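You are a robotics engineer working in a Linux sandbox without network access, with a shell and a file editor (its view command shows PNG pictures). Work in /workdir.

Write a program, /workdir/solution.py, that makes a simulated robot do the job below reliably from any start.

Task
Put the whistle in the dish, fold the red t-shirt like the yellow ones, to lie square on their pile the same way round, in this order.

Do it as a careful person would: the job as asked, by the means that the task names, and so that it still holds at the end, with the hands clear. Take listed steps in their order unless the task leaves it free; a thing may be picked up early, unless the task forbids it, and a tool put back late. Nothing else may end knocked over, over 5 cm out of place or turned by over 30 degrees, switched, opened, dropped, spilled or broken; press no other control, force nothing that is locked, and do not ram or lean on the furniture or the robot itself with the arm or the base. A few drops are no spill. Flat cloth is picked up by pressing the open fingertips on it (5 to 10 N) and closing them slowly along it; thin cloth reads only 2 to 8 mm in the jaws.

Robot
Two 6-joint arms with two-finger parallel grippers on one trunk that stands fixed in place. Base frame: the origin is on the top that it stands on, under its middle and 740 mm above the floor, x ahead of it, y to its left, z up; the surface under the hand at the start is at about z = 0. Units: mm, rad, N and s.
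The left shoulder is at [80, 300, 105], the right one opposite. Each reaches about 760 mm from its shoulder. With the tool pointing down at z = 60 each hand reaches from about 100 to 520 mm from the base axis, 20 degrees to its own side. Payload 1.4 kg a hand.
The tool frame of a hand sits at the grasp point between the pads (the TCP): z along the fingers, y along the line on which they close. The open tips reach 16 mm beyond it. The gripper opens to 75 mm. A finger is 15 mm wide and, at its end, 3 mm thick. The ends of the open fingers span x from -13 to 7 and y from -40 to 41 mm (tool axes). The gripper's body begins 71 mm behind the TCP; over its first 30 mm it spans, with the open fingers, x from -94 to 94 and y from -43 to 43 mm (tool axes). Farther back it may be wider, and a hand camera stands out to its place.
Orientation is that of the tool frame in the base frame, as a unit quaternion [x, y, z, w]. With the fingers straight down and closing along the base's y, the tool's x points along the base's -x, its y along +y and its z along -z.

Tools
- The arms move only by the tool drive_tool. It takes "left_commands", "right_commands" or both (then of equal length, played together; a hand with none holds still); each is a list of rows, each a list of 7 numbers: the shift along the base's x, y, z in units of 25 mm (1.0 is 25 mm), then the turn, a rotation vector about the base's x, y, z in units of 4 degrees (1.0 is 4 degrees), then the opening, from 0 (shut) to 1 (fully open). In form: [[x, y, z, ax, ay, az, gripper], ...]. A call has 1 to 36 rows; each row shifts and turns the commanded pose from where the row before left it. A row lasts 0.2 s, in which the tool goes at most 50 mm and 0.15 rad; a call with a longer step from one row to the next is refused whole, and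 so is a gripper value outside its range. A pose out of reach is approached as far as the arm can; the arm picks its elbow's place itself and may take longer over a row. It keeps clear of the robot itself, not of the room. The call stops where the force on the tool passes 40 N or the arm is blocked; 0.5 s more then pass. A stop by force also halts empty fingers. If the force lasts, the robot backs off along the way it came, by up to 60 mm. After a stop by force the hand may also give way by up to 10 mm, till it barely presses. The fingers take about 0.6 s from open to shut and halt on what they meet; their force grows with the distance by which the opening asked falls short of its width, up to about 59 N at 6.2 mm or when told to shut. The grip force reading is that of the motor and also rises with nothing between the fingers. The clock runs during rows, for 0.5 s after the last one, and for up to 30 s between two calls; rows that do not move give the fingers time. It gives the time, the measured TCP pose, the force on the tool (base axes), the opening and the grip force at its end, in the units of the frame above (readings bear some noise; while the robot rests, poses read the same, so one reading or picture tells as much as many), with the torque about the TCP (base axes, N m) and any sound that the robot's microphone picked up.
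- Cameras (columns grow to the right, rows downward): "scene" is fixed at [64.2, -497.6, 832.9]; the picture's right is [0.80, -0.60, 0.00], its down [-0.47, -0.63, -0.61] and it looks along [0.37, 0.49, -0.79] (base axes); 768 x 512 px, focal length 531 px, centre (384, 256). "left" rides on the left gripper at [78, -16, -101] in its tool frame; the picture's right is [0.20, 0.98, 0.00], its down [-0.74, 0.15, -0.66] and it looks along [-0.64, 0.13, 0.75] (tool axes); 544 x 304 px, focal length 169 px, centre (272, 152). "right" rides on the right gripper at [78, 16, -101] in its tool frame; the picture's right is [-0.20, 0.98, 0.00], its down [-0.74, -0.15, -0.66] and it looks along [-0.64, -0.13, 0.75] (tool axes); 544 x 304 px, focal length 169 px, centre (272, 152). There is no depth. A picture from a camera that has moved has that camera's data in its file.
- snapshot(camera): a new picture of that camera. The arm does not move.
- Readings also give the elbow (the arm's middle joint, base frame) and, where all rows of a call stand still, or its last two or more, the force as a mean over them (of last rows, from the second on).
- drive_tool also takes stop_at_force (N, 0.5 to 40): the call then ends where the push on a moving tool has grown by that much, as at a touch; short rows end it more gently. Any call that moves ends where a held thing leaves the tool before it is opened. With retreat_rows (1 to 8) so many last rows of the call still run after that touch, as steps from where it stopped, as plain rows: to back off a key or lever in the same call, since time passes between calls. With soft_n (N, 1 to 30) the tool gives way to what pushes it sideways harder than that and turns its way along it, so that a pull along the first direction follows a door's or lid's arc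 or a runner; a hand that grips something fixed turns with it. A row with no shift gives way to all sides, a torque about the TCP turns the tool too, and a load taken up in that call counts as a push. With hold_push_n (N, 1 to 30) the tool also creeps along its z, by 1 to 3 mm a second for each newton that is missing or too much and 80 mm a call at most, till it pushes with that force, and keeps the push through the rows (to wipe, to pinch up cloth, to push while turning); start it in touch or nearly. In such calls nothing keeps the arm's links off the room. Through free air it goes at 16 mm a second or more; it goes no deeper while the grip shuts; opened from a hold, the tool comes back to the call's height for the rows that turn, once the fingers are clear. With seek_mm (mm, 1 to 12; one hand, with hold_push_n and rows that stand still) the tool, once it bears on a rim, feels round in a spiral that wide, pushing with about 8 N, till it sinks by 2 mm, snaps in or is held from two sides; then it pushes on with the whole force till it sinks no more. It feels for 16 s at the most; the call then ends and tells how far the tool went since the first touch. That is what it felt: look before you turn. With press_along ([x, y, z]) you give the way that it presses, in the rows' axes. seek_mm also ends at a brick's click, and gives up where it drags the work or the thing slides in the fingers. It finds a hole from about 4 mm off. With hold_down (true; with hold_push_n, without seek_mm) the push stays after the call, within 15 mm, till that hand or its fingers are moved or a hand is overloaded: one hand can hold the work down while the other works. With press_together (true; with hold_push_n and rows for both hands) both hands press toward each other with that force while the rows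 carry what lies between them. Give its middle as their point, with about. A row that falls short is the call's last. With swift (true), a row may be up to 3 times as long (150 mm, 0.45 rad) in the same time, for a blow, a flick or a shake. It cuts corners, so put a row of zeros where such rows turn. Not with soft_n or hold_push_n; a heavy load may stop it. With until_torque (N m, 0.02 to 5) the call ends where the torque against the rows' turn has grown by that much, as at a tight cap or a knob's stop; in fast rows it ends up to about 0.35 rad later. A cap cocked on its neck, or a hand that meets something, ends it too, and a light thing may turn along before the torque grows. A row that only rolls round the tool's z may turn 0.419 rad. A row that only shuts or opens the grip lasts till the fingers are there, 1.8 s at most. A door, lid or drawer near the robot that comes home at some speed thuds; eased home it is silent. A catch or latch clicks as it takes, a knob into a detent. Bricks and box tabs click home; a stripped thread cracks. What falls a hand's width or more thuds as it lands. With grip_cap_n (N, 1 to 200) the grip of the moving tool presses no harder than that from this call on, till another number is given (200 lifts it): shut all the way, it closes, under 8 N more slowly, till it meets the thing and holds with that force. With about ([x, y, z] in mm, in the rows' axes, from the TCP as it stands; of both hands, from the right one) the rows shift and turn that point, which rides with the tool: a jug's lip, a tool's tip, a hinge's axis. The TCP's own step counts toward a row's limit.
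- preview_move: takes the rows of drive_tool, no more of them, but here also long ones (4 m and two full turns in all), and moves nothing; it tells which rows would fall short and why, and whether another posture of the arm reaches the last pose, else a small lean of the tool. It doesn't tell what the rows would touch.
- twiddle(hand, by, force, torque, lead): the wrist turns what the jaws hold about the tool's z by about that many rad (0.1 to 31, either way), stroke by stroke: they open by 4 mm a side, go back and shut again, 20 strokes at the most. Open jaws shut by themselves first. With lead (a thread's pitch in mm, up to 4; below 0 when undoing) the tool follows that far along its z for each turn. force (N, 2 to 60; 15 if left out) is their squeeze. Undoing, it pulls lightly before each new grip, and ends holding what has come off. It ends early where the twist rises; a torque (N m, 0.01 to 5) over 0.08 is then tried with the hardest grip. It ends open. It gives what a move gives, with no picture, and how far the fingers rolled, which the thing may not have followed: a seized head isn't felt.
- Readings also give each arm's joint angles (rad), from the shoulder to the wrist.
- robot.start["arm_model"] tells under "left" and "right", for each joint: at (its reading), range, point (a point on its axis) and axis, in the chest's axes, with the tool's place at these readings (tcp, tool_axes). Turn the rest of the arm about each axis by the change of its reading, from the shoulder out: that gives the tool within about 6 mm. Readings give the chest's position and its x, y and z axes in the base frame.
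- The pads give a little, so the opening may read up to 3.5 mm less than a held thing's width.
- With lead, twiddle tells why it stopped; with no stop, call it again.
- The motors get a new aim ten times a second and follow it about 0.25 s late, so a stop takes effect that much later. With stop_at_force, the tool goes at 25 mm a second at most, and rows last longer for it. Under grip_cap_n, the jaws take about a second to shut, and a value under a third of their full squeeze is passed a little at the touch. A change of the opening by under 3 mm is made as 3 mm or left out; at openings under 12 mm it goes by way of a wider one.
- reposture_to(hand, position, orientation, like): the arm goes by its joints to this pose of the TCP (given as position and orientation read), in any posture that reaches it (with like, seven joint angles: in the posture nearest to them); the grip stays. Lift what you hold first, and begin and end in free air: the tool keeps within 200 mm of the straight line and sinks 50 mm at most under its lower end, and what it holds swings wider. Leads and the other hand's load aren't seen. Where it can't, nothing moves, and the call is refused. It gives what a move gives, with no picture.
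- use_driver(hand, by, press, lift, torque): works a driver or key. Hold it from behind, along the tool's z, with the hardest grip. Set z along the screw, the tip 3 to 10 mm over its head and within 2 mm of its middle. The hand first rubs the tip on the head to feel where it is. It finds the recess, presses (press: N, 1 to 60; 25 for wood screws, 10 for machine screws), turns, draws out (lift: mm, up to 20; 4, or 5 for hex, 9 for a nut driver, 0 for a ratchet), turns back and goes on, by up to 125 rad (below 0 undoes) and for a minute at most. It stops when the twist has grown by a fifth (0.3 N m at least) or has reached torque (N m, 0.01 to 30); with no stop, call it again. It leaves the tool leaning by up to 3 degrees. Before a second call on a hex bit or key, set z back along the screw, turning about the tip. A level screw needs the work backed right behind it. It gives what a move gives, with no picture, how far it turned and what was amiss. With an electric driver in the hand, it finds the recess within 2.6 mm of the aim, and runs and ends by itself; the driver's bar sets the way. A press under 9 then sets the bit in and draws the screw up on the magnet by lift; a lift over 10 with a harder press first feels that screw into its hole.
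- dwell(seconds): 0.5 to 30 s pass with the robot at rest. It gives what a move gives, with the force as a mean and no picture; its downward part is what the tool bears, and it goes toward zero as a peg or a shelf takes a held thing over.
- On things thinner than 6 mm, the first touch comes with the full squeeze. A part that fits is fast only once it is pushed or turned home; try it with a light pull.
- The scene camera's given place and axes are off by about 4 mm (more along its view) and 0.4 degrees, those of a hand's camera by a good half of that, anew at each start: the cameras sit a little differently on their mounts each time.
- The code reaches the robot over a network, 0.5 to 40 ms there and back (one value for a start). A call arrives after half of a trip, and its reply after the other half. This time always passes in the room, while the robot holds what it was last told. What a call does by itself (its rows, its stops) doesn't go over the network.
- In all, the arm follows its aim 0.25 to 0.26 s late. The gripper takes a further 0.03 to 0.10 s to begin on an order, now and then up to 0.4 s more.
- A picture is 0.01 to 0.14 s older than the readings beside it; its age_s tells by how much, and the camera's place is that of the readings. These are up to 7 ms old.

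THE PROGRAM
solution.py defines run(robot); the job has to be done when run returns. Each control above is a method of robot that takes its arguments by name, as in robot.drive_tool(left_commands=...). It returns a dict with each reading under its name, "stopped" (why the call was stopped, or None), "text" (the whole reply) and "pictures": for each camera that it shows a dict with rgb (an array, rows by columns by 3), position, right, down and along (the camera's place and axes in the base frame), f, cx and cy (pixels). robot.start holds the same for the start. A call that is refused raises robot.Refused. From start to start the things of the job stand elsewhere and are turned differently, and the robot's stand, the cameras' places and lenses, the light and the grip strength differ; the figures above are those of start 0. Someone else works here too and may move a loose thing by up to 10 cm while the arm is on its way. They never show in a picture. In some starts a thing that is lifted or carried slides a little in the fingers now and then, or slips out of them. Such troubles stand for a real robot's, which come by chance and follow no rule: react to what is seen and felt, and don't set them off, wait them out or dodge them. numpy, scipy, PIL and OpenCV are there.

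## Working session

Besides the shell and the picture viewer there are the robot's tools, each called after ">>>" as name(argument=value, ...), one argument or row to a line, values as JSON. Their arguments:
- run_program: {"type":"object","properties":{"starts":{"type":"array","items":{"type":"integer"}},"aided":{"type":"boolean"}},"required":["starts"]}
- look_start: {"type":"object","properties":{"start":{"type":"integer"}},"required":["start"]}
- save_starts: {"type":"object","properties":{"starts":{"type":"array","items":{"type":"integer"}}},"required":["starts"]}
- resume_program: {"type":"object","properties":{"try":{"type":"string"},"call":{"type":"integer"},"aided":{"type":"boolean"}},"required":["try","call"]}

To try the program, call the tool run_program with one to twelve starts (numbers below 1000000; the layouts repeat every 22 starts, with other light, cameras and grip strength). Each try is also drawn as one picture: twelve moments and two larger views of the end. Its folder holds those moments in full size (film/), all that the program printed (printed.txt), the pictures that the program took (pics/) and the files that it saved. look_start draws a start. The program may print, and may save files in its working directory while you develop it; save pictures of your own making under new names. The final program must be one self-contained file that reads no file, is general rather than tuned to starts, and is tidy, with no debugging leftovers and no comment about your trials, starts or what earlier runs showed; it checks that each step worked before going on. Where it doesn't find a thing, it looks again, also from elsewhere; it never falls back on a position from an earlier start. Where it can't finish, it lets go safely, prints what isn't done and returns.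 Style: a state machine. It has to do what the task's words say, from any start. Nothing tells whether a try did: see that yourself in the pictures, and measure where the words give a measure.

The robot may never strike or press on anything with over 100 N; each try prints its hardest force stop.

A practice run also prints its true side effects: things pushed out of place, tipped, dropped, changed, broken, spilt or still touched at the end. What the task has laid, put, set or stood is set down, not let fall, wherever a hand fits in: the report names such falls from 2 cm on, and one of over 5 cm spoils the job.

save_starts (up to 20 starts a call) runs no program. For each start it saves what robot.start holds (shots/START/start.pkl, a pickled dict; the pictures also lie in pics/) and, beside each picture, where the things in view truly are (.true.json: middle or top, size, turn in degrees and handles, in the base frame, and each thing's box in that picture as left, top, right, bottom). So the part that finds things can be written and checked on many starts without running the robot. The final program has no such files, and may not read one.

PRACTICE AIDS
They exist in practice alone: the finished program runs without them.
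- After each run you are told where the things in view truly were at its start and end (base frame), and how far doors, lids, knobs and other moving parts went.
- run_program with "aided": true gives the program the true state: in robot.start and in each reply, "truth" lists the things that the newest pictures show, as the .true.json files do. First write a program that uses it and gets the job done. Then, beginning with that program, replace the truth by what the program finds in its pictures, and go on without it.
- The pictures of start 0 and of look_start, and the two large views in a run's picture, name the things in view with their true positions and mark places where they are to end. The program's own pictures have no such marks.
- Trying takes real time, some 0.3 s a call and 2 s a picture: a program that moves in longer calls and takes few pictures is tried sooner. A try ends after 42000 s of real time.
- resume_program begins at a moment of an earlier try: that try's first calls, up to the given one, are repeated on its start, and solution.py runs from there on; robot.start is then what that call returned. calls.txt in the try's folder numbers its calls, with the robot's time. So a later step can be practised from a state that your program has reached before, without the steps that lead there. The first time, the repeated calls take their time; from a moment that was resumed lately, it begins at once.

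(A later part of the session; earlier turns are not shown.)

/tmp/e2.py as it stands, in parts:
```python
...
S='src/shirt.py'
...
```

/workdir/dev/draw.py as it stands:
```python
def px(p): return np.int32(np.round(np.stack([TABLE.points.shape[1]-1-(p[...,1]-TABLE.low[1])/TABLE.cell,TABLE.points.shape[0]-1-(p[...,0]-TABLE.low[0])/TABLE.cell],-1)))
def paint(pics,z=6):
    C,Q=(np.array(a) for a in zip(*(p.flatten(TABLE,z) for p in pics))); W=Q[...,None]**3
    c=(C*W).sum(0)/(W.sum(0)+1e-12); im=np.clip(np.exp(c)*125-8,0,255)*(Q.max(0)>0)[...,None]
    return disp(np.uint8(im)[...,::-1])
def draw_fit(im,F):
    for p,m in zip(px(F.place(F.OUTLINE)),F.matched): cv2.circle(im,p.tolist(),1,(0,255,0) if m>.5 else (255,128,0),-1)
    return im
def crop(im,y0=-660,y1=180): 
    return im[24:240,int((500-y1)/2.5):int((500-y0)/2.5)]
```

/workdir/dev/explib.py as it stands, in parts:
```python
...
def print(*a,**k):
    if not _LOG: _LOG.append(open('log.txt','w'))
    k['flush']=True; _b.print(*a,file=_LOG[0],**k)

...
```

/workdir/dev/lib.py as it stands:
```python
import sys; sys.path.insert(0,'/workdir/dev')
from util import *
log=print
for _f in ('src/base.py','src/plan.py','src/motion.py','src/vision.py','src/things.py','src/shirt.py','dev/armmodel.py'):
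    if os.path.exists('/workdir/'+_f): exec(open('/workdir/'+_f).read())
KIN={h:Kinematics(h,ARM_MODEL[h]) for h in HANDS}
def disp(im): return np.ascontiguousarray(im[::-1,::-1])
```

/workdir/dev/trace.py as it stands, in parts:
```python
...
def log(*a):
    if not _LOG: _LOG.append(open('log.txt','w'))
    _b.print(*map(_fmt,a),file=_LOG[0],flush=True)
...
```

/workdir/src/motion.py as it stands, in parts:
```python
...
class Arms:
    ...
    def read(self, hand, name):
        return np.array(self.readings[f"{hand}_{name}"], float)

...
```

View /workdir/dev/m0.png

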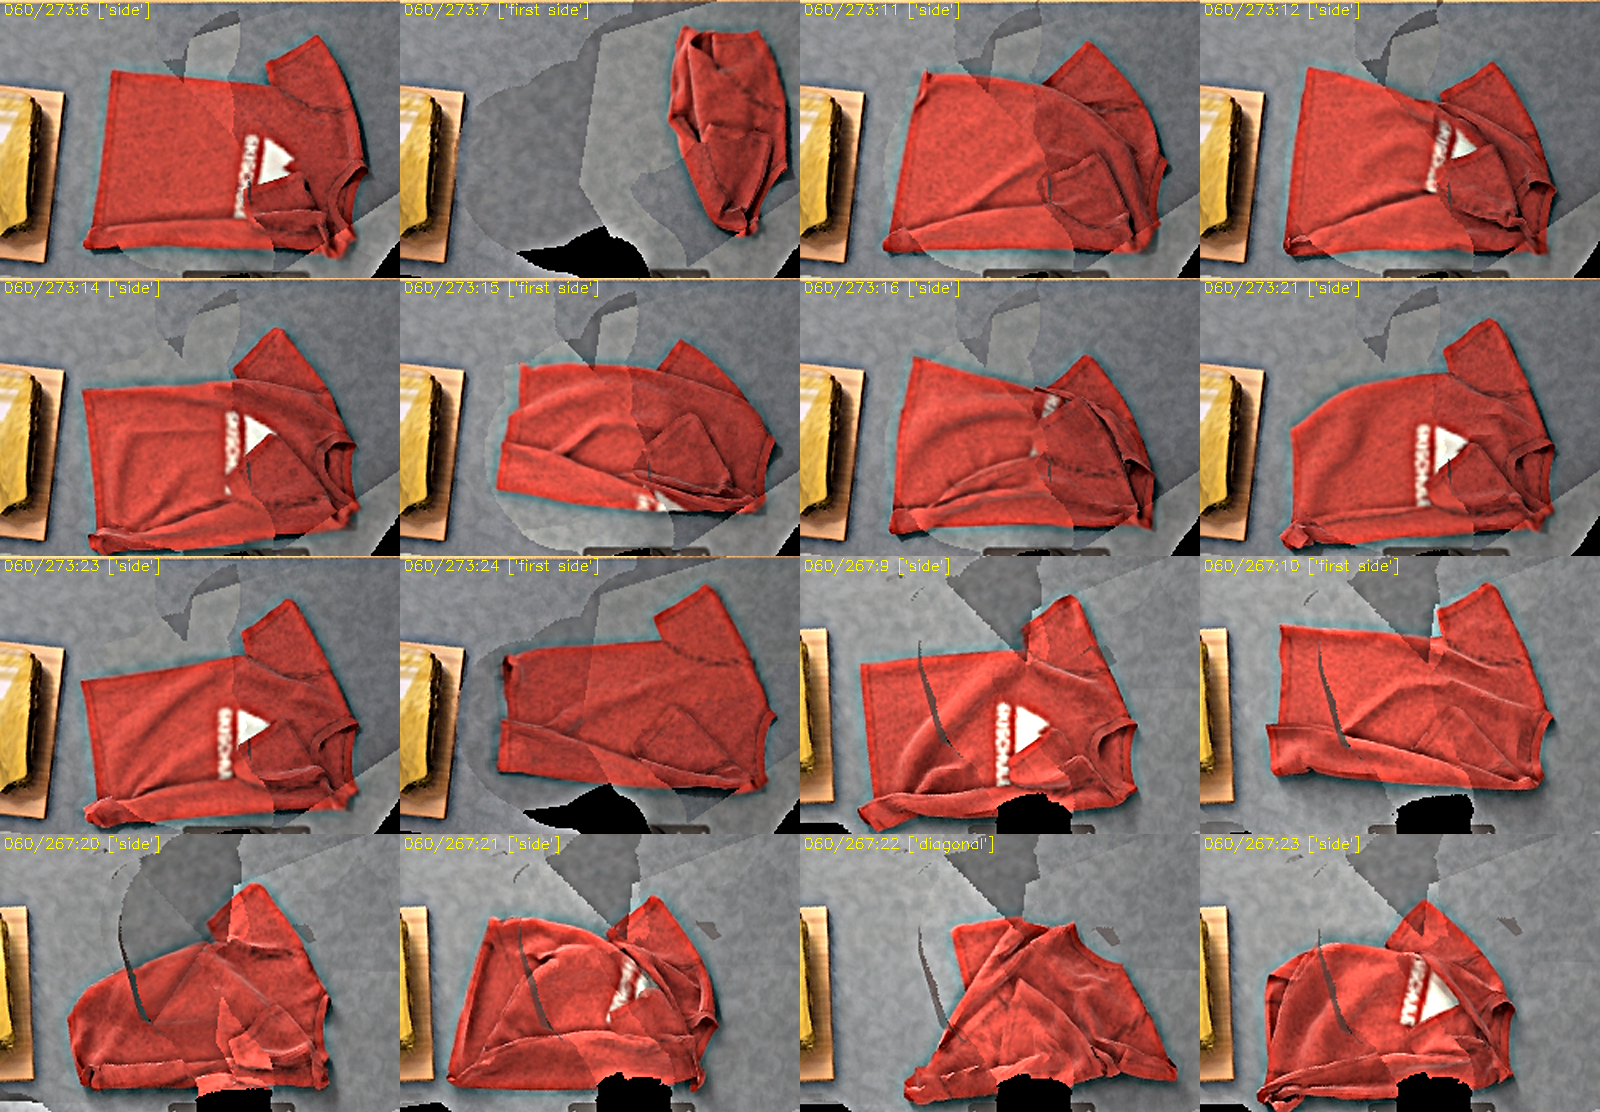

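```bash
cd /workdir; awk '/^option first side/{f=1} f{print} /^LOOK/{f=0}' runs/060_start273/log.txt | grep -v "snap.*\(left\|right\)" | cut -c1-170 | head -64; for s in 257 259; do echo == $s; awk '/ON PILE/{f=1} f{print; if(/^LOOK/)n++} n==4{exit}' runs/060_start$s/log.txt | grep -v "snap" | cut -c1-130 | grep -v "^\[.*| l .*| r " | head -30; done
```

```text
option first side [[379,-121],[290,-463]] 0.87
STATE lay
[119] w1503 t156.6 | l [411, -86, 76] F[2, -2, 1] w41.2 g0 | r [295, -455, 74] F[1, -1, 1] w33.4 g0 
  aim left [-0,0,-4] [-0,-5,0] miss [0,0,0] 1
  aim right [-7,-10,4] [4,3,0] miss [0,0,0] 1
[122] w1517 t158.7 | l [414, -91, 25] F[0, 0, 1] w41.2 g0 | r [286, -473, 25] F[1, -1, 1] w33.4 g0 
[123] w1577 t161.6 | l [406, -91, 17] F[2, 0, 5] w0.8 g1 | r [286, -473, 21] F[-1, -1, 7] w4.0 g9 
[124] w1599 t162.7 | l [383, -78, 57] F[-1, 2, -1] w0.8 g0 | r [291, -455, 69] F[-3, 1, -1] w3.9 g9 
[125] w1640 t165.3 | l [424, -80, 468] F[0, 0, -2] w0.8 g0 | r [402, -451, 407] F[-2, 1, -2] w3.9 g9 
lay 355 {left:[115,-99,54] right:[148,-454,14]} {left:[535,-99,450] right:[535,-454,392]}
[126] w1747 t171.0 | l [262, -67, 44] F[-3, 4, -1] w0.8 g0 | r [154, -458, 32] F[1, 0, 1] w3.8 g8 
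[127] w1782 t173.4 | l [300, -67, 97] F[-2, 2, -2] w22.8 g0 | r [152, -457, 113] F[1, -1, 0] w22.6 g0 
STATE inspect
[128] w1784 t176.3 | l [391, 199, 468] F[-1, -1, -2] w22.8 g0 | r [256, -555, 370] F[0, 0, 1] w22.6 g0 
[129] snap 51 scene {own_corners:[[449,-355,2],[345,-487,4],[451,-471,1],[290,-496,12]] neck:[213,-487,2] lies_open:0.31 top_z:65}
LOOK 7 call 131 [first side] hem left -0.04 area 45456 print 0 hidden 0.00 trust [1,1,1]
option first side [[316,-82],[285,-435]] 0.11
STATE lay
[265] w3697 t360.3 | l [344, -51, 83] F[1, 0, 0] w41.2 g0 | r [287, -437, 79] F[1, -1, 1] w33.6 g0 
  aim left [-2,4,-5] [-2,-5,-1] miss [0,0,0] 1
  aim right [-1,-1,3] [4,3,0] miss [0,0,0] 1
[268] w3715 t362.5 | l [346, -50, 25] F[-1, 1, 0] w41.2 g0 | r [285, -436, 23] F[0, 0, 1] w33.6 g0 
[269] w3774 t365.4 | l [339, -50, 20] F[1, 0, 6] w2.7 g10 | r [286, -435, 20] F[0, 0, 7] w2.9 g53 
[270] w3796 t366.5 | l [317, -51, 65] F[-2, 1, -1] w2.5 g9 | r [282, -436, 71] F[-1, 2, -1] w2.9 g53 
[271] w3834 t368.9 | l [419, -77, 467] F[-2, 2, -3] w2.5 g9 | r [400, -447, 408] F[-2, 1, -2] w2.9 g53 
lay 354 {left:[115,-99,54] right:[148,-454,14]} {left:[535,-99,450] right:[535,-454,392]}
[272] w3926 t374.6 | l [259, -69, 41] F[-2, 1, 0] w2.5 g9 | r [153, -458, 31] F[1, -1, 1] w2.5 g53 
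[273] w3957 t377.1 | l [297, -68, 95] F[-1, 1, 0] w22.6 g0 | r [153, -457, 111] F[0, 1, -1] w22.6 g0 
STATE inspect
[274] w3959 t380.1 | l [393, 200, 470] F[0, 0, -1] w22.6 g0 | r [255, -556, 367] F[1, 2, -2] w22.6 g0 
[275] snap 107 scene {own_corners:[[216,-68,6],[310,-104,2],[412,-362,1],[295,-384,14]] neck:[229,-490,6] lies_open:0.60 top_z:30}
[278] w3963 t382.2 | l [433, 333, 392] F[1, 0, 1] w22.6 g0 | r [354, -199, 333] F[1, -1, 2] w22.6 g0 
[279] snap 110 scene {own_corners:[[216,-68,6],[310,-104,2],[412,-362,1],[295,-384,14]] neck:[229,-490,6] lies_open:0.60 top_z:30}
LOOK 15 call 281 [first side] sideways 0.53 area 86506 print 0 hidden 0.00 trust [1,1,1,1,1,1]
option first side [[298,-85],[282,-439]] 0.10
STATE lay
[431] w6272 t610.8 | l [327, -49, 80] F[0, -1, 0] w40.8 g0 | r [283, -439, 82] F[0, -1, 0] w33.6 g0 
  aim left [-1,3,-3] [-2,-5,-1] miss [0,0,0] 1
  aim right [-2,-1,3] [4,3,0] miss [0,0,0] 1
[434] w6285 t613.0 | l [328, -53, 29] F[-1, 1, 0] w40.8 g0 | r [282, -441, 24] F[0, -1, 1] w33.6 g0 
[435] w6333 t615.9 | l [323, -54, 20] F[3, -2, 7] w3.4 g14 | r [282, -440, 20] F[1, -1, 8] w3.1 g54 
[436] w6353 t617.0 | l [297, -50, 62] F[0, 2, -2] w3.4 g14 | r [280, -438, 69] F[-2, 2, -1] w3.1 g53 
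[437] w6391 t619.4 | l [417, -76, 469] F[-2, 1, -5] w3.4 g15 | r [402, -447, 411] F[0, 0, 1] w2.9 g53 
lay 356 {left:[115,-99,54] right:[148,-455,14]} {left:[535,-99,450] right:[535,-455,392]}
[438] w6476 t625.2 | l [258, -69, 41] F[-3, 4, -1] w3.3 g14 | r [154, -461, 31] F[0, -2, 0] w2.9 g53 
[439] w6505 t627.8 | l [296, -69, 94] F[-1, 2, -2] w22.3 g0 | r [154, -460, 112] F[0, 0, -1] w22.8 g0 
STATE inspect
[440] w6507 t630.8 | l [389, 200, 473] F[1, 0, 2] w22.3 g0 | r [255, -556, 366] F[0, 1, -2] w22.8 g0 
[441] snap 173 scene {own_corners:[[262,-68,11],[356,-71,12],[468,-405,8],[282,-353,8]] neck:[221,-486,3] lies_open:0.66 top_z:30}
LOOK 24 call 443 [first side] sideways 0.74 area 96694 print 0 hidden 0.01 trust [1,1,1]
option first side [[369,-108],[270,-453]] 0.63
STATE lay
[463] w6722 t662.7 | l [402, -74, 77] F[-2, 0, 0] w40.6 g0 | r [271, -456, 76] F[1, -1, 0] w33.6 g0 
  aim left [1,-1,-4] [-1,-5,-0] miss [-5,1,0] 1
  aim right [-1,-1,4] [4,3,0] miss [0,0,0] 1
[466] w6734 t664.9 | l [394, -78, 28] F[0, 0, 1] w40.6 g0 | r [270, -455, 26] F[-1, -1, 2] w33.6 g0 
[467] w6780 t667.8 | l [387, -78, 18] F[2, 0, 6] w3.1 g6 | r [272, -454, 21] F[-1, 0, 7] w4.3 g10 
[468] w6802 t668.9 | l [369, -67, 56] F[2, -1, 0] w2.9 g6 | r [268, -452, 69] F[0, 1, -1] w4.3 g9 
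[469] w6839 t671.2 | l [422, -82, 463] F[-3, 2, -4] w2.2 g53 | r [401, -456, 411] F[-1, 1, -3] w4.2 g8 
lay 358 {left:[115,-102,54] right:[148,-460,14]} {left:[532,-102,450] right:[532,-460,392]}
[470] w6910 t677.0 | l [261, -72, 43] F[-2, 2, 0] w2.2 g53 | r [151, -468, 32] F[0, 0, 1] w3.8 g6 
[471] w6929 t679.4 | l [297, -72, 97] F[0, 0, 0] w22.3 g0 | r [152, -468, 113] F[0, -2, 0] w22.6 g0 
[472] w6932 t682.4 | l [391, 201, 470] F[-1, -1, -2] w22.3 g0 | r [254, -557, 368] F[1, 1, -3] w22.6 g0 
== 257
ON PILE <275,182 -10d 221x199> <283,187 -9d 227x195> 1.40 {edges:1.01 size:1.32 outline:0.86 turn:0.12 squareness:0.93 creases:1.4
LOOK 13 call 284 [stack] hem left -0.22 area 40800 print 4488 hidden 0.00 trust [1,1,0.05]
STATE inspect
LOOK 14 call 292 [stack] hem right 0.02 area 40144 print 6244 hidden 0.00 trust [1,1,1,1,1,1]
STATE drag_out
[294] w4442 t405.0 | r [217, 214, 173] F[0, 2, 1] w33.3 g0 
[296] w4444 t406.2 | r [211, 215, 226] F[1, 2, 1] w33.3 g0 
  higher [right] [1]
[298] w4446 t407.2 | r [212, 216, 169] F[-1, -3, -2] w33.3 g0 
  aim right [-3,-2,-1] [0,4,-2] miss [0,0,0] 1
[299] w4466 t409.3 | r [214, 218, 78] F[1, 0, 1] w33.3 g0 
[300] w4681 t417.9 | r [217, 223, 71] F[1, 0, 6] w0.0 g3 
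TROUBLE a hand is empty @grasp>take>check_hold
[301] w4733 t420.0 | r [211, 202, 124] F[1, 2, 0] w34.0 g0 
[302] w4736 t422.0 | r [208, 180, 193] F[0, 1, -1] w34.0 g0 
STATE inspect
LOOK 15 call 311 [stack] hem left 0.09 area 40412 print 7125 hidden 0.00 trust [1,1,1,1,1,1]
STATE drag_out
[313] w4753 t435.5 | r [349, 110, 171] F[-1, -1, 0] w34.0 g0 
[315] w4754 t436.4 | r [349, 115, 218] F[0, 0, 0] w34.0 g0 
  higher [right] [1]
[317] w4755 t437.4 | r [349, 119, 182] F[-2, -4, -3] w34.0 g0 
  aim right [-9,-2,7] [1,3,-2] miss [0,0,0] 1
[318] w4782 t439.7 | r [344, 119, 76] F[2, 2, 6] w34.0 g0 
[319] w5078 t448.1 | r [345, 123, 74] F[1, 0, 7] w2.9 g23 
[320] w5110 t449.2 | r [345, 111, 120] F[-2, -2, -2] w2.9 g22 
[321] w5145 t450.9 | r [323, -73, 551] F[-1, 0, 0] w2.7 g21 
[322] w5198 t454.1 | r [338, -577, 41] F[-2, 2, 0] w2.5 g21 
[323] w5233 t456.3 | r [344, -574, 116] F[2, -2, 0] w33.6 g0 
STATE inspect
== 259
ON PILE <297,212 -15d 221x187> <299,207 -9d 218x190> 0.99 {edges:0.78 size:0.52 outline:0.59 turn:0.71 squareness:0.70 creases:0.9
LOOK 14 call 293 [stack] hem right -0.31 area 39581 print 6819 hidden 0.00 trust [1,1,0.05]
STATE inspect
LOOK 15 call 297 [stack] hem left -0.03 area 36906 print 6894 hidden 0.00 trust [1,1,1]
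STATE drag_out
[299] w4719 t421.1 | r [229, 250, 169] F[-1, -1, -1] w33.9 g0 
  aim right [4,-7,-4] [-1,-2,0] miss [0,0,0] 1
[301] w4744 t423.4 | r [248, 256, 77] F[1, 2, 3] w33.9 g0 
[302] w4978 t431.8 | r [251, 264, 73] F[2, 0, 7] w0.0 g2 
TROUBLE a hand is empty @grasp>take>check_hold
[303] w5038 t433.9 | r [247, 233, 113] F[2, 1, -1] w33.9 g0 
[304] w5043 t435.9 | r [240, 211, 189] F[1, 4, 1] w33.9 g0 
STATE inspect
LOOK 16 call 309 [stack] hem left -0.08 area 37331 print 7550 hidden 0.00 trust [1,1,1]
STATE drag_out
[311] w5056 t446.5 | r [353, 121, 171] F[2, 2, 2] w33.9 g0 
  aim right [-2,-5,2] [1,-3,-0] miss [0,0,0] 1
[313] w5081 t448.8 | r [366, 116, 78] F[-1, 0, 2] w33.9 g0 
[314] w5188 t452.4 | r [368, 119, 75] F[1, 0, 7] w3.1 g53 
[315] w5229 t453.7 | r [355, 114, 108] F[2, 2, 0] w3.1 g53 
[316] w5265 t455.5 | r [330, -49, 560] F[-2, 0, -3] w3.1 g53 
[317] w5317 t458.5 | r [328, -552, 52] F[-1, 1, 1] w2.8 g53 
[318] w5345 t460.8 | r [329, -552, 129] F[0, 0, -2] w33.9 g0 
STATE inspect
LOOK 17 call 322 [drag] hem left -0.42 area 39331 print 2644 hidden 0.00 trust [1,1,1]
```

```bash
cd /workdir; SC=0.85 COLS=4 python3 dev/pk.py 060 second; cp dev/m0.png /tmp/a.png; SIZE=408 MM=190 python3 dev/peeks.py 060 fold_in_half 0,1 s 255 256 258 261; python3 -c "
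import cv2,numpy as np
a=cv2.imread('/tmp/a.png');b=cv2.imread('/workdir/dev/m0.png');b=cv2.resize(b,(a.shape[1],b.shape[0]));cv2.imwrite('/workdir/dev/m0.png',np.vstack([a,b]))"; for s in 255 256 258 261 259; do echo == $s; awk '/STATE fold_in_half/{f=1} f{print} f&&/STATE inspect/{exit}' runs/060_start$s/log.txt | grep -E "aim|dragged|^turn|rehearse" | cut -c1-150; done
```

```text
== 255
  rehearse [[-1.09,5.94,-0],[-4.82,-0.42,-0]]
  aim left [3,-1,6] [3,-0,-4] miss [0,0,0] 1
  aim right [-0,-0,5] [-0,1,-0] miss [0,7,0] 0.30
turn [[360,-8,0],[246,5,0]] {left:[309,-364,20] right:[190,-346,20]} [31,205,0] 2.48 0.68
dragged [31,205,0] [-20,17.50,0]
== 256
  rehearse [[-1.60,4.98,-0],[-4.56,-8.68,-0]]
  aim left [-2,2,-4] [1,1,-0] miss [0,0,0] 1
  aim right [-5,8,9] [-1,1,-0] miss [1,-2,0] 1
turn [[350,-3,0],[230,14,0]] {left:[325,-355,20] right:[199,-344,20]} [18.44,201,0] 1.26 0.07
dragged [18.44,201,0] [15,5,0]
== 258
  rehearse [[-0.08,11.83,-0],[-2.62,7.41,0]]
  aim left [-2,0,-1] [0,-1,-1] miss [0,0,0] 1
  aim right [0,-0,-6] [0,-1,2] miss [0,0,0] 0.30
turn [[355,24,0],[235,32,0]] {left:[341,-339,20] right:[216,-332,20]} [10.98,183,0] 1.19 0.10
dragged [10.98,183,0] [20,10,0]
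== 261
  rehearse [[-0.94,4.36,-0],[-2.38,1.32,-0]]
  aim left [-1,1,-1] [0,1,-2] miss [-0,-2,0] 1
  aim right [0,0,2] [-0,-1,-1] miss [-4,-6,0] 0.30
turn [[351,29,0],[231,25,0]] {left:[325,-338,20] right:[200,-324,20]} [19.70,179,0] 1.98 0.46
dragged [19.70,179,0] [-7.50,5,0]
== 259
  rehearse [[2.64,5.44,-0],[-0.37,7.65,-0]]
  aim left [-4,0,5] [1,0,-1] miss [0,-2,0] 1
  aim right [0,-0,2] [-1,-3,0] miss [-1,-11,0] 0.30
turn [[340,2,0],[222,-1,0]] {left:[324,-359,20] right:[200,-350,20]} [19.17,206,0] 1.49 0.44
dragged [19.17,206,0] [-22,7.50,0]
```

View /workdir/dev/m0.png

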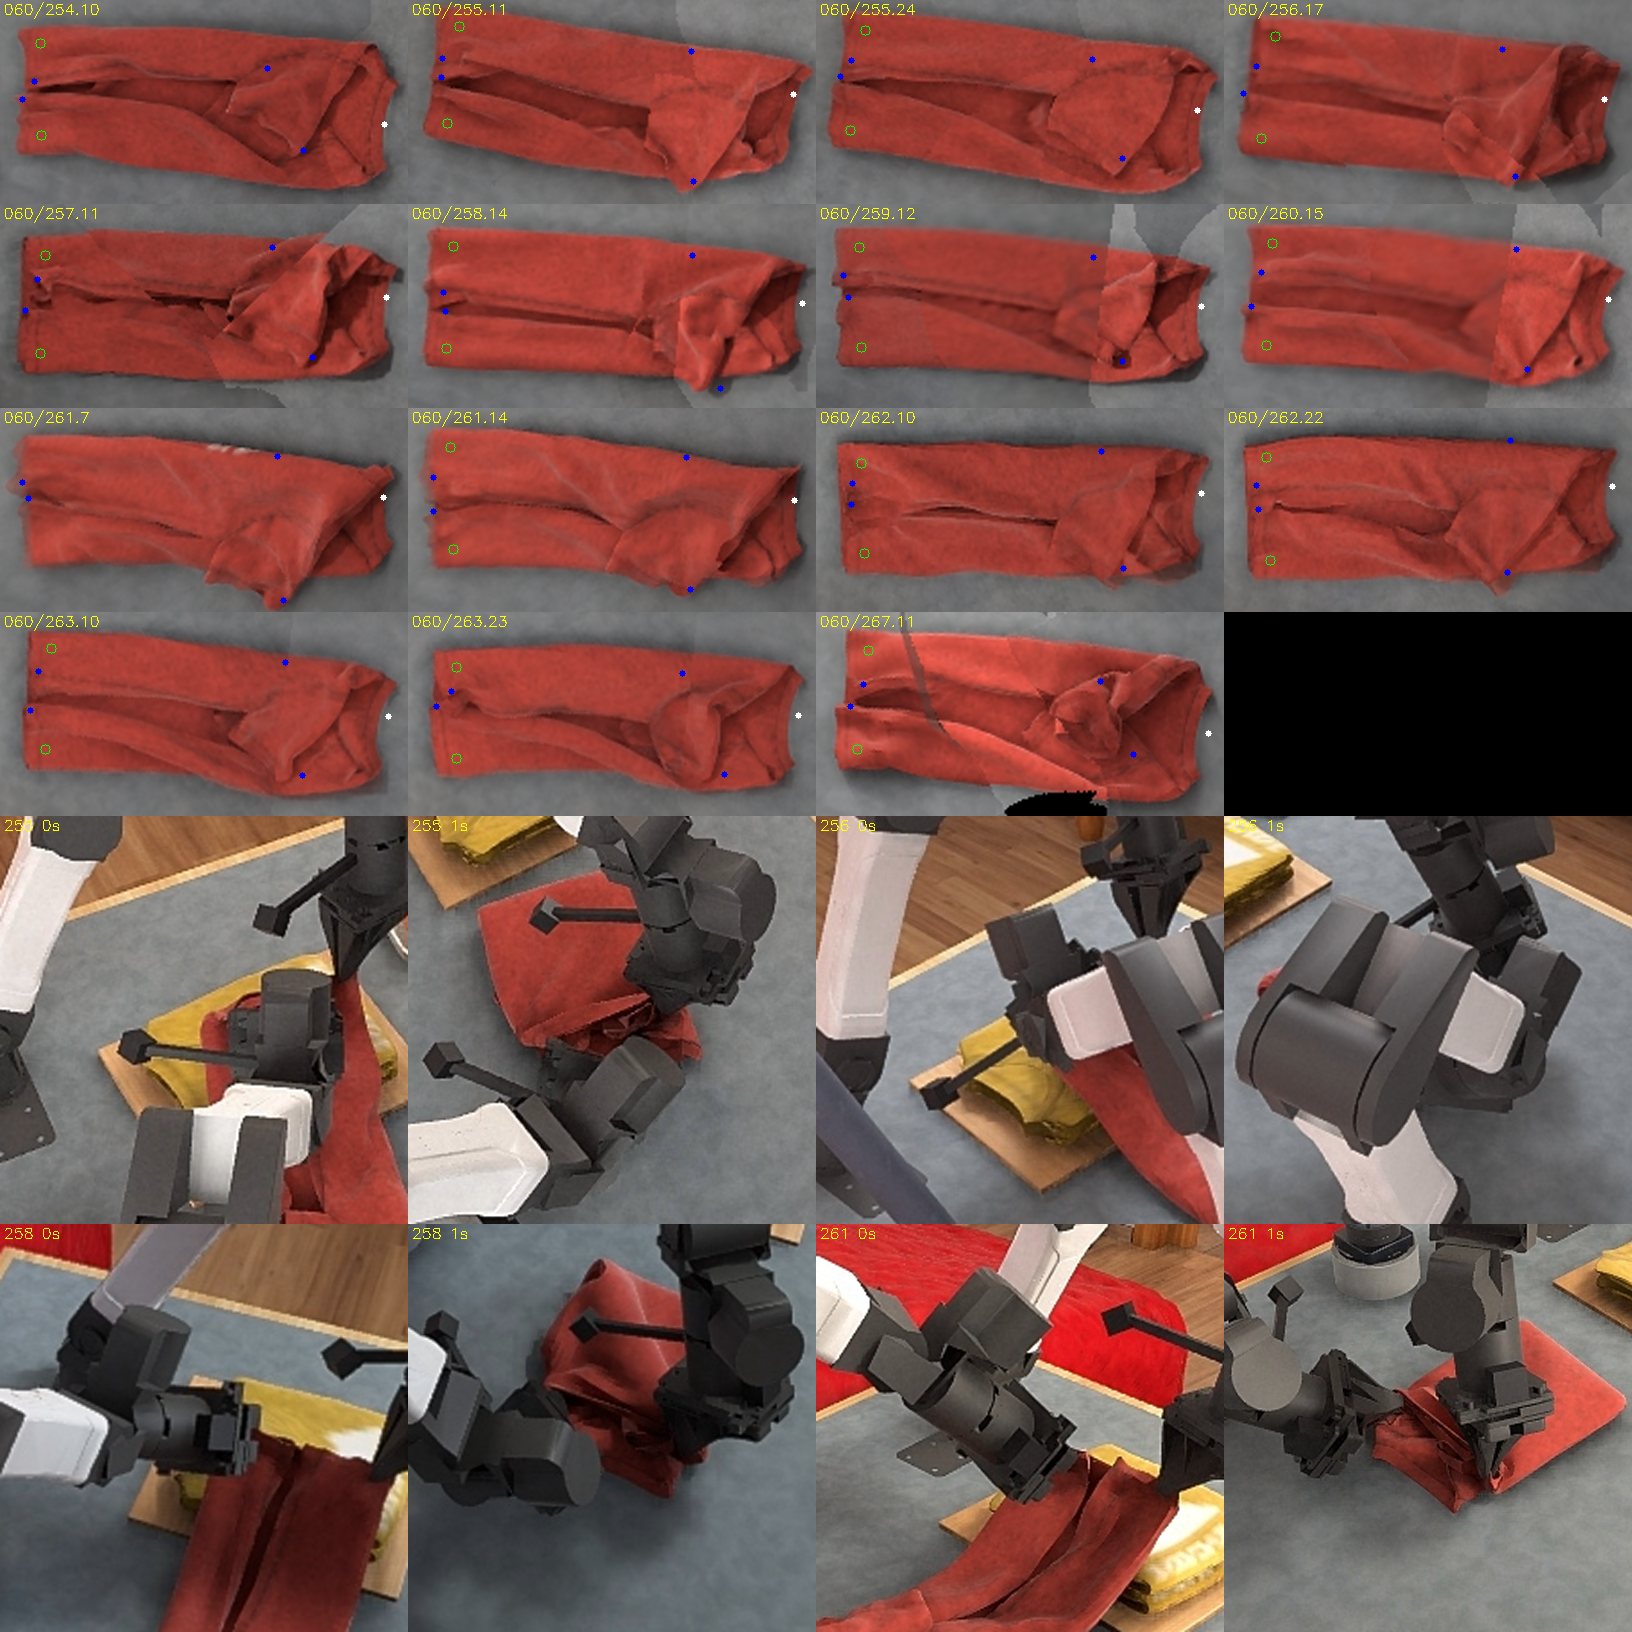

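```bash
cd /workdir; cat > dev/drg2.py <<'E'
import sys,glob,re,numpy as np
np.set_printoptions(linewidth=200,suppress=True)
for d in [d for r in sys.argv[1].split(',') for d in sorted(glob.glob(f'/workdir/runs/{r}_start*'))]:
    T=open(d+'/log.txt').read(); parts=T.split('STATE fold_in_half')
    get=lambda t:[(np.array(eval(a),float),np.array(eval(b),float)) for a,b in re.findall(r'own_corners:(\[\[.*?\]\]) neck:(\[.*?\])',t)]
    for i,part in enumerate(parts[1:]):
        m=re.findall(r'dragged (\[.*?\]) (\[.*?\])',part.split('STATE')[0])
        if not m: continue
        drag,miss=(np.array(eval(v)) for v in m[0]); S=get(parts[i])[-1:]+get(part)[:3]
        if len(S)<4: continue
        mv=S[1][1]-S[0][1]; sl=(S[1][0][2:]-S[0][0][2:]).mean(0)
        print(d[-12:],'drag',drag[:2].round(),'miss',miss[:2].round(),'true neck miss',(mv-drag)[:2].round(),'sleeves',(sl-drag)[:2].round(),'err',(miss-mv+drag)[:2].round(),'later',(S[3][1]-S[1][1])[:2],'hem-neck held',(S[2][0][:2].mean(0)-S[2][1])[:2].round(),'after',(S[3][0][:2].mean(0)-S[3][1])[:2].round(),re.findall(r'squared <.*? (.*?)d',parts[i])[-1])
E
python3 dev/drg2.py 057,059,060
```

```text
057_start230 drag [ 40 219] miss [-20.  -8.] true neck miss [-26.  -2.] sleeves [-22.   2.] err [ 6. -6.] later [ 1. -1.] hem-neck held [ 42. 374.] after [-4. 26.] 88
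057_start230 drag [ 33 220] miss [-25 -15] true neck miss [-35. -12.] sleeves [-26. -10.] err [10. -3.] later [ 1. -2.] hem-neck held [ 25. 390.] after [-10.  30.] 90
057_start231 drag [ 49 252] miss [-38.   5.] true neck miss [-41.   5.] sleeves [-28.   5.] err [3. 0.] later [0. 0.] hem-neck held [ 38. 370.] after [ 2. 23.] 87
057_start231 drag [ 41 243] miss [ 0 10] true neck miss [0. 9.] sleeves [ 0. 10.] err [0. 1.] later [0. 0.] hem-neck held [ -1. 366.] after [-3. 21.] 88
057_start232 drag [ 31 243] miss [20.  2.] true neck miss [24.  5.] sleeves [18.  6.] err [-4. -2.] later [0. 0.] hem-neck held [ -8. 362.] after [18. 25.] 91
057_start232 drag [ 27 241] miss [-2. 10.] true neck miss [-5.  9.] sleeves [-1. 10.] err [2. 1.] later [ 0. -1.] hem-neck held [ -4. 360.] after [-4. 10.] 92
057_start233 drag [ 56 244] miss [-5 -5] true neck miss [-9. -3.] sleeves [-3. -2.] err [ 4. -2.] later [0. 0.] hem-neck held [ 75. 374.] after [20. 29.] 81
057_start234 drag [ 40 251] miss [-30. -18.] true neck miss [-33. -20.] sleeves [-25. -18.] err [3. 2.] later [0. 0.] hem-neck held [ 44. 398.] after [26. 32.] 89
057_start235 drag [ 57 243] miss [-30  15] true neck miss [-33.  14.] sleeves [-24.  16.] err [3. 1.] later [ 2. -1.] hem-neck held [ 30. 366.] after [-18.  30.] 85
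057_start235 drag [ 53 236] miss [-15.   8.] true neck miss [-18.  11.] sleeves [-12.  13.] err [ 3. -4.] later [ 3. -1.] hem-neck held [ 31. 370.] after [-4. 20.] 85
057_start236 drag [ 53 244] miss [-8.  5.] true neck miss [-8.  3.] sleeves [-6.  4.] err [0. 2.] later [-1.  0.] hem-neck held [ 13. 368.] after [10. 38.] 86
057_start237 drag [ 46 227] miss [-18.   2.] true neck miss [-22.   2.] sleeves [-10.   2.] err [4. 0.] later [2. 1.] hem-neck held [ 36. 366.] after [ 2. 22.] 86
057_start238 drag [ 48 249] miss [-22   5] true neck miss [-25.  12.] sleeves [-14.  16.] err [ 3. -7.] later [ 1. -1.] hem-neck held [ 36. 351.] after [-2. 22.] 87
057_start238 drag [ 46 250] miss [-12.   8.] true neck miss [-10.  11.] sleeves [-7. 12.] err [-2. -4.] later [0. 1.] hem-neck held [ 14. 362.] after [-9. 18.] 87
057_start239 drag [ 34 245] miss [-22.   8.] true neck miss [-20.   6.] sleeves [-18.   6.] err [-2.  2.] later [1. 0.] hem-neck held [ 20. 372.] after [ 9. 24.] 90
057_start240 drag [ 43 250] miss [-25.   2.] true neck miss [-25.   3.] sleeves [-22.   4.] err [ 0. -0.] later [0. 0.] hem-neck held [ 35. 386.] after [16. 29.] 88
057_start241 drag [ 51 244] miss [-25.   8.] true neck miss [-25.  11.] sleeves [-17.  11.] err [ 0. -4.] later [ 1. -1.] hem-neck held [ 38. 354.] after [ 2. 36.] 86
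059_start242 drag [ 16. 205.] miss [-22  -5] true neck miss [-23.  -2.] sleeves [-24.   0.] err [ 1. -3.] later [ 1. -3.] hem-neck held [ 12. 372.] after [ 2. 43.] 91
059_start243 drag [ 16. 195.] miss [22. -2.] true neck miss [18.  4.] sleeves [12.  6.] err [ 4. -6.] later [ 2. -7.] hem-neck held [-12. 374.] after [ 2. 48.] 91
059_start244 drag [ 22 209] miss [0 0] true neck miss [-35.  10.] sleeves [-29.  12.] err [ 35. -10.] later [0. 0.] hem-neck held [ 56. 364.] after [39. 17.] 87
059_start245 drag [ 28 213] miss [-40  10] true neck miss [-50.  12.] sleeves [-42.  16.] err [10. -2.] later [1. 4.] hem-neck held [ 65. 370.] after [ 8. 20.] 88
059_start246 drag [ 27 209] miss [ 0. -2.] true neck miss [-5.  1.] sleeves [-2.  1.] err [ 5. -4.] later [ 0. -1.] hem-neck held [ 54. 380.] after [18. 20.] 83
059_start246 drag [ 25 211] miss [-25   0] true neck miss [-29.   7.] sleeves [-26.   8.] err [ 4. -7.] later [-1. -1.] hem-neck held [ 65. 392.] after [ 6. 30.] 83
059_start247 drag [ 23 208] miss [-2. 10.] true neck miss [-2.  9.] sleeves [-4. 10.] err [-0.  1.] later [1. 1.] hem-neck held [ 40. 374.] after [-0. 24.] 84
059_start248 drag [ 16. 207.] miss [-8.  8.] true neck miss [-10.   8.] sleeves [-7.  8.] err [ 2. -0.] later [-1.  0.] hem-neck held [ 32. 387.] after [-6. 28.] 86
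059_start250 drag [ 19. 202.] miss [-38   5] true neck miss [-33.   6.] sleeves [-24.  10.] err [-5. -1.] later [-1.  6.] hem-neck held [ 22. 370.] after [-22.  27.] 90
059_start250 drag [ 21 201] miss [-22  10] true neck miss [-20.  12.] sleeves [-16.  14.] err [-2. -2.] later [0. 3.] hem-neck held [ 47. 369.] after [ 8. 14.] 87
059_start251 drag [ 17. 207.] miss [ 40 -20] true neck miss [ 47. -18.] sleeves [ 31. -18.] err [-7. -2.] later [0. 0.] hem-neck held [-21. 396.] after [ 3. 34.] 85
059_start252 drag [ 21 206] miss [ 0. -2.] true neck miss [ 0. -3.] sleeves [-4. -1.] err [0. 0.] later [-1.  0.] hem-neck held [ -1. 364.] after [-18.  18.] 88
059_start252 drag [ 16. 196.] miss [-15   5] true neck miss [-16.   4.] sleeves [-14.   5.] err [1. 1.] later [1. 1.] hem-neck held [ 30. 368.] after [-4. 46.] 86
059_start253 drag [ 21 205] miss [-20.  12.] true neck miss [-24.  15.] sleeves [-19.  18.] err [ 4. -2.] later [-1. -1.] hem-neck held [ 31. 360.] after [-2. 26.] 86
060_start254 drag [ 19. 182.] miss [18. -8.] true neck miss [17. -6.] sleeves [16. -6.] err [ 0. -2.] later [-1.  0.] hem-neck held [ 20. 366.] after [16. 26.] 85
060_start255 drag [ 31 205] miss [-20.  18.] true neck miss [-22.  15.] sleeves [-20.  16.] err [2. 2.] later [0. 0.] hem-neck held [ 45. 364.] after [-20.  42.] 82
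060_start255 drag [ 29 208] miss [20.  2.] true neck miss [20.  1.] sleeves [18.  2.] err [0. 2.] later [0. 1.] hem-neck held [ 26. 384.] after [-8. 25.] 82
060_start256 drag [ 18. 201.] miss [15  5] true neck miss [14.  4.] sleeves [11.  4.] err [1. 1.] later [-2. -1.] hem-neck held [ -2. 385.] after [-8. 49.] 85
060_start257 drag [ 29 221] miss [-10.  -2.] true neck miss [-16.  -1.] sleeves [-14.   0.] err [ 6. -2.] later [0. 1.] hem-neck held [ 11. 376.] after [-3. 28.] 88
060_start258 drag [ 11. 183.] miss [20 10] true neck miss [22.  9.] sleeves [19. 10.] err [-2.  1.] later [0. 1.] hem-neck held [-18. 384.] after [-32.  32.] 87
060_start259 drag [ 19. 206.] miss [-22.   8.] true neck miss [-24.  11.] sleeves [-21.  12.] err [ 2. -4.] later [4. 3.] hem-neck held [ 46. 349.] after [-0. 19.] 86
060_start260 drag [ 16. 185.] miss [-5. 12.] true neck miss [-5. 13.] sleeves [-8. 14.] err [-0. -0.] later [ 2. -3.] hem-neck held [  8. 362.] after [-18.  28.] 85
060_start261 drag [ 20. 179.] miss [-8.  5.] true neck miss [-11.   5.] sleeves [-9.  6.] err [3. 0.] later [0. 2.] hem-neck held [ 15. 383.] after [-26.  30.] 84
060_start262 drag [ 17. 183.] miss [-18.   8.] true neck miss [-17.   8.] sleeves [-13.   8.] err [-0. -0.] later [ 1. -1.] hem-neck held [ 16. 350.] after [-6. 27.] 89
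060_start262 drag [ 24 183] miss [-10.  12.] true neck miss [-7. 12.] sleeves [ 0. 14.] err [-3.  0.] later [ 0. -1.] hem-neck held [ -6. 346.] after [-12.  23.] 89
060_start263 drag [ 20 183] miss [15.  5.] true neck miss [19.  6.] sleeves [13.  8.] err [-4. -1.] later [-1. -1.] hem-neck held [ 26. 363.] after [-8. 34.] 84
060_start263 drag [ 13. 186.] miss [10  5] true neck miss [12.  2.] sleeves [5. 3.] err [-2.  3.] later [0. 0.] hem-neck held [ -7. 343.] after [-2. 31.] 87
060_start267 drag [ 52 212] miss [0 0] true neck miss [15.  7.] sleeves [10. 10.] err [-15.  -7.] later [-1.  0.] hem-neck held [ 30. 378.] after [-3. 17.] 84
```

```bash
cd /workdir; sed -n 1,140p src/motion.py
```

```text
# Joint angles from which the hand cameras overlook the table: the first pair suits the shirt, the second the pile and the dish.
LOOKOUTS = ({"left": vec(0.19, 0.05, 0.91, 1.38, 0.93, -1.7), "right": vec(-1.25, -0.16, 1.25, 1.38, -0.39, 1.66)},
            {"left": vec(0.45, 0.08, 1.05, 1.32, 0.63, -1.65), "right": vec(-0.13, -0.16, 1.49, 1.32, -0.68, 1.43)},
            {"left": vec(-0.3, -0.2, 1.1, 1.38, 0.5, -1.5), "right": vec(-1.6, -0.3, 1.3, 1.38, -0.2, 1.6)},
            {"left": vec(-0.04, -0.18, 1.1, 1.33, -0.15, 1.65), "right": vec(-0.26, -0.23, 1.18, 1.31, 0.09, 1.72)})
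LEFT_CAMERA = vec(78, -16, -101)


class Arms:
    """Plays paths of tool poses on both arms and keeps the newest readings."""

    LINE, QUICK = (48.0, 0.14), (100.0, 0.3)

    def __init__(self, robot):
        self.robot = robot
        self.readings = robot.start
        self.plan = Planner(robot.start["arm_model"])
        self.kin = self.plan.kin
        self.grip = {h: min(self.width(h) / OPEN_MM, 1.0) for h in HANDS}
        self.aim = {h: self.pose(h) for h in HANDS}

    def read(self, hand, name):
        return np.array(self.readings[f"{hand}_{name}"], float)

    def width(self, hand):
        return float(self.read(hand, "gripper_width"))

    def pose(self, hand):
        axes = Rotation.from_quat(self.read(hand, "orientation")).as_matrix()
        return Pose(self.read(hand, "position"), axes, self.grip[hand])

    def joints(self, hand):
        return self.kin[hand].from_readings(self.read(hand, "joint angles"))

    def path(self, goals, start=None, pace=LINE, by_joints=False):
        """Rows of poses that take the hands to their goals together."""
        start = start or self.aim

        def poses(hand, count):
            a, b, kin = start[hand], goals[hand], self.kin[hand]
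            shares = np.arange(count + 1) / count
            if by_joints:
                qa, qb = kin.inverse(*a[:2])[0], kin.inverse(*b[:2])[0]
                return [Pose(*kin.forward(qa + (qb - qa) * s), b.grip) for s in shares]
            swing = turn_between(a.axes, b.axes)
            return [Pose(a.position + (b.position - a.position) * s, turn(swing * s) @ a.axes, b.grip)
                    for s in shares]

        count = 1
        while True:
            tracks = {h: poses(h, count) for h in goals}
            excess = max(max(norm(b.position - a.position) / pace[0],
                             norm(turn_between(a.axes, b.axes)) / pace[1])
                         for track in tracks.values() for a, b in zip(track, track[1:]))
            if excess <= 1:
                return [{h: tracks[h][k] for h in goals} for k in range(1, count + 1)]
            count = max(count + 1, int(count * excess))

    def through(self, stops, start=None, **how):
        """One path through several sets of goals."""
        rows = []
        for goals in stops:
            rows += self.path(goals, rows[-1] if rows else start, **how)
        return rows

    def commands(self, rows, start):
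        result = {}
        for hand in rows[0]:
            track = [start[hand]] + [row[hand] for row in rows]
            result[f"{hand}_commands"] = [
                [*map(float, (b.position - a.position) / 25),
                 *map(float, np.degrees(turn_between(a.axes, b.axes)) / 4), float(b.grip)]
                for a, b in zip(track, track[1:])]
        return result

    def settle(self, hands, sunk=0.0):
        """Take the measured poses as the ones aimed at, or as lying so far over them."""
        self.aim.update(self.shifted(hands, -sunk * UP))

    def play(self, rows, slack=45.0, **options):
        for first in range(0, len(rows), 36):
            part = rows[first:first + 36]
            commands = self.commands(part, self.aim)
            steps = np.abs(np.concatenate(list(commands.values())))
            long = norm(steps[:, :3]).max() > 1.98 or norm(steps[:, 3:6]).max() > 2.1
            self.readings = self.robot.drive_tool(**commands, **options, **({"swift": True} if long else {}))
            self.aim.update(part[-1])
            self.grip.update({h: p.grip for h, p in part[-1].items()})
            short = any(norm(self.pose(h).position - p.position) > slack for h, p in part[-1].items())
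            if self.readings["stopped"] or short:
                self.settle(part[-1])
                raise Stuck(self.readings["stopped"] or "a hand fell short of its goal")

    def move(self, *stops, **how):
        self.play(self.through(stops, **how))

    def arrive(self, goals):
        """Make up for what the soft joints have left the hands short of their goals."""
        for _ in range(2):
            misses = {h: goal.tip - self.pose(h).tip for h, goal in goals.items()}
            if max(map(norm, misses.values())) > 4:
                self.play(self.path({h: self.aim[h]._replace(position=self.aim[h].position + np.clip(0.9 * miss, -14, 14))
                                     for h, miss in misses.items()}, pace=(8, 0.14)), slack=80)

    def shifted(self, hands, shift, grip=None):
        poses = {h: self.pose(h) for h in hands}
        return {h: Pose(p.position + shift, p.axes, p.grip if grip is None else grip) for h, p in poses.items()}

    def parked(self, hand, lookout=0):
        return Pose(*self.kin[hand].forward(LOOKOUTS[lookout][hand]), self.grip[hand])

    def part(self):
        """Take arms that have come close away from each other."""
        self.settle(HANDS)
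        self.move(*({h: Pose(*self.kin[h].forward(q), self.grip[h]) for h, q in joints.items()}
                    for joints in self.plan.parting({h: self.joints(h) for h in HANDS})), by_joints=True)

    def travel(self, *stops):
        """Through free air by the joints: both arms together or, where that is safer, one after the other."""
        alone = {h: [{h: stop[h]} for stop in stops] for h in stops[0]}
        routes, costed = [[stops]], []
        for h in alone if len(alone) == 2 else ():
            routes += [[alone[h], alone[other(h)]], [[{h: self.parked(h)}], alone[other(h)], alone[h]]]
        for route in routes:
            legs, rows = [], [self.aim]
            for leg in route:
                legs.append(self.through(leg, rows[-1], pace=self.QUICK, by_joints=True))
                rows += [{**rows[-1], **row} for row in legs[-1]]
            costed.append((self.plan.risk(rows) + 0.4 * len(route), legs))
        for leg in min(costed, key=lambda entry: entry[0])[1]:
            self.play(leg)
        self.settle(alone)

    def hover(self, poses, height, descent=90):
        """Bring the hands to so far over these poses, from above."""
        self.travel(*self.plan.track(poses, [{h: p._replace(position=p.position + z * UP) for h, p in poses.items()}
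                                             for z in sorted({height, height + descent})])[::-1])
```

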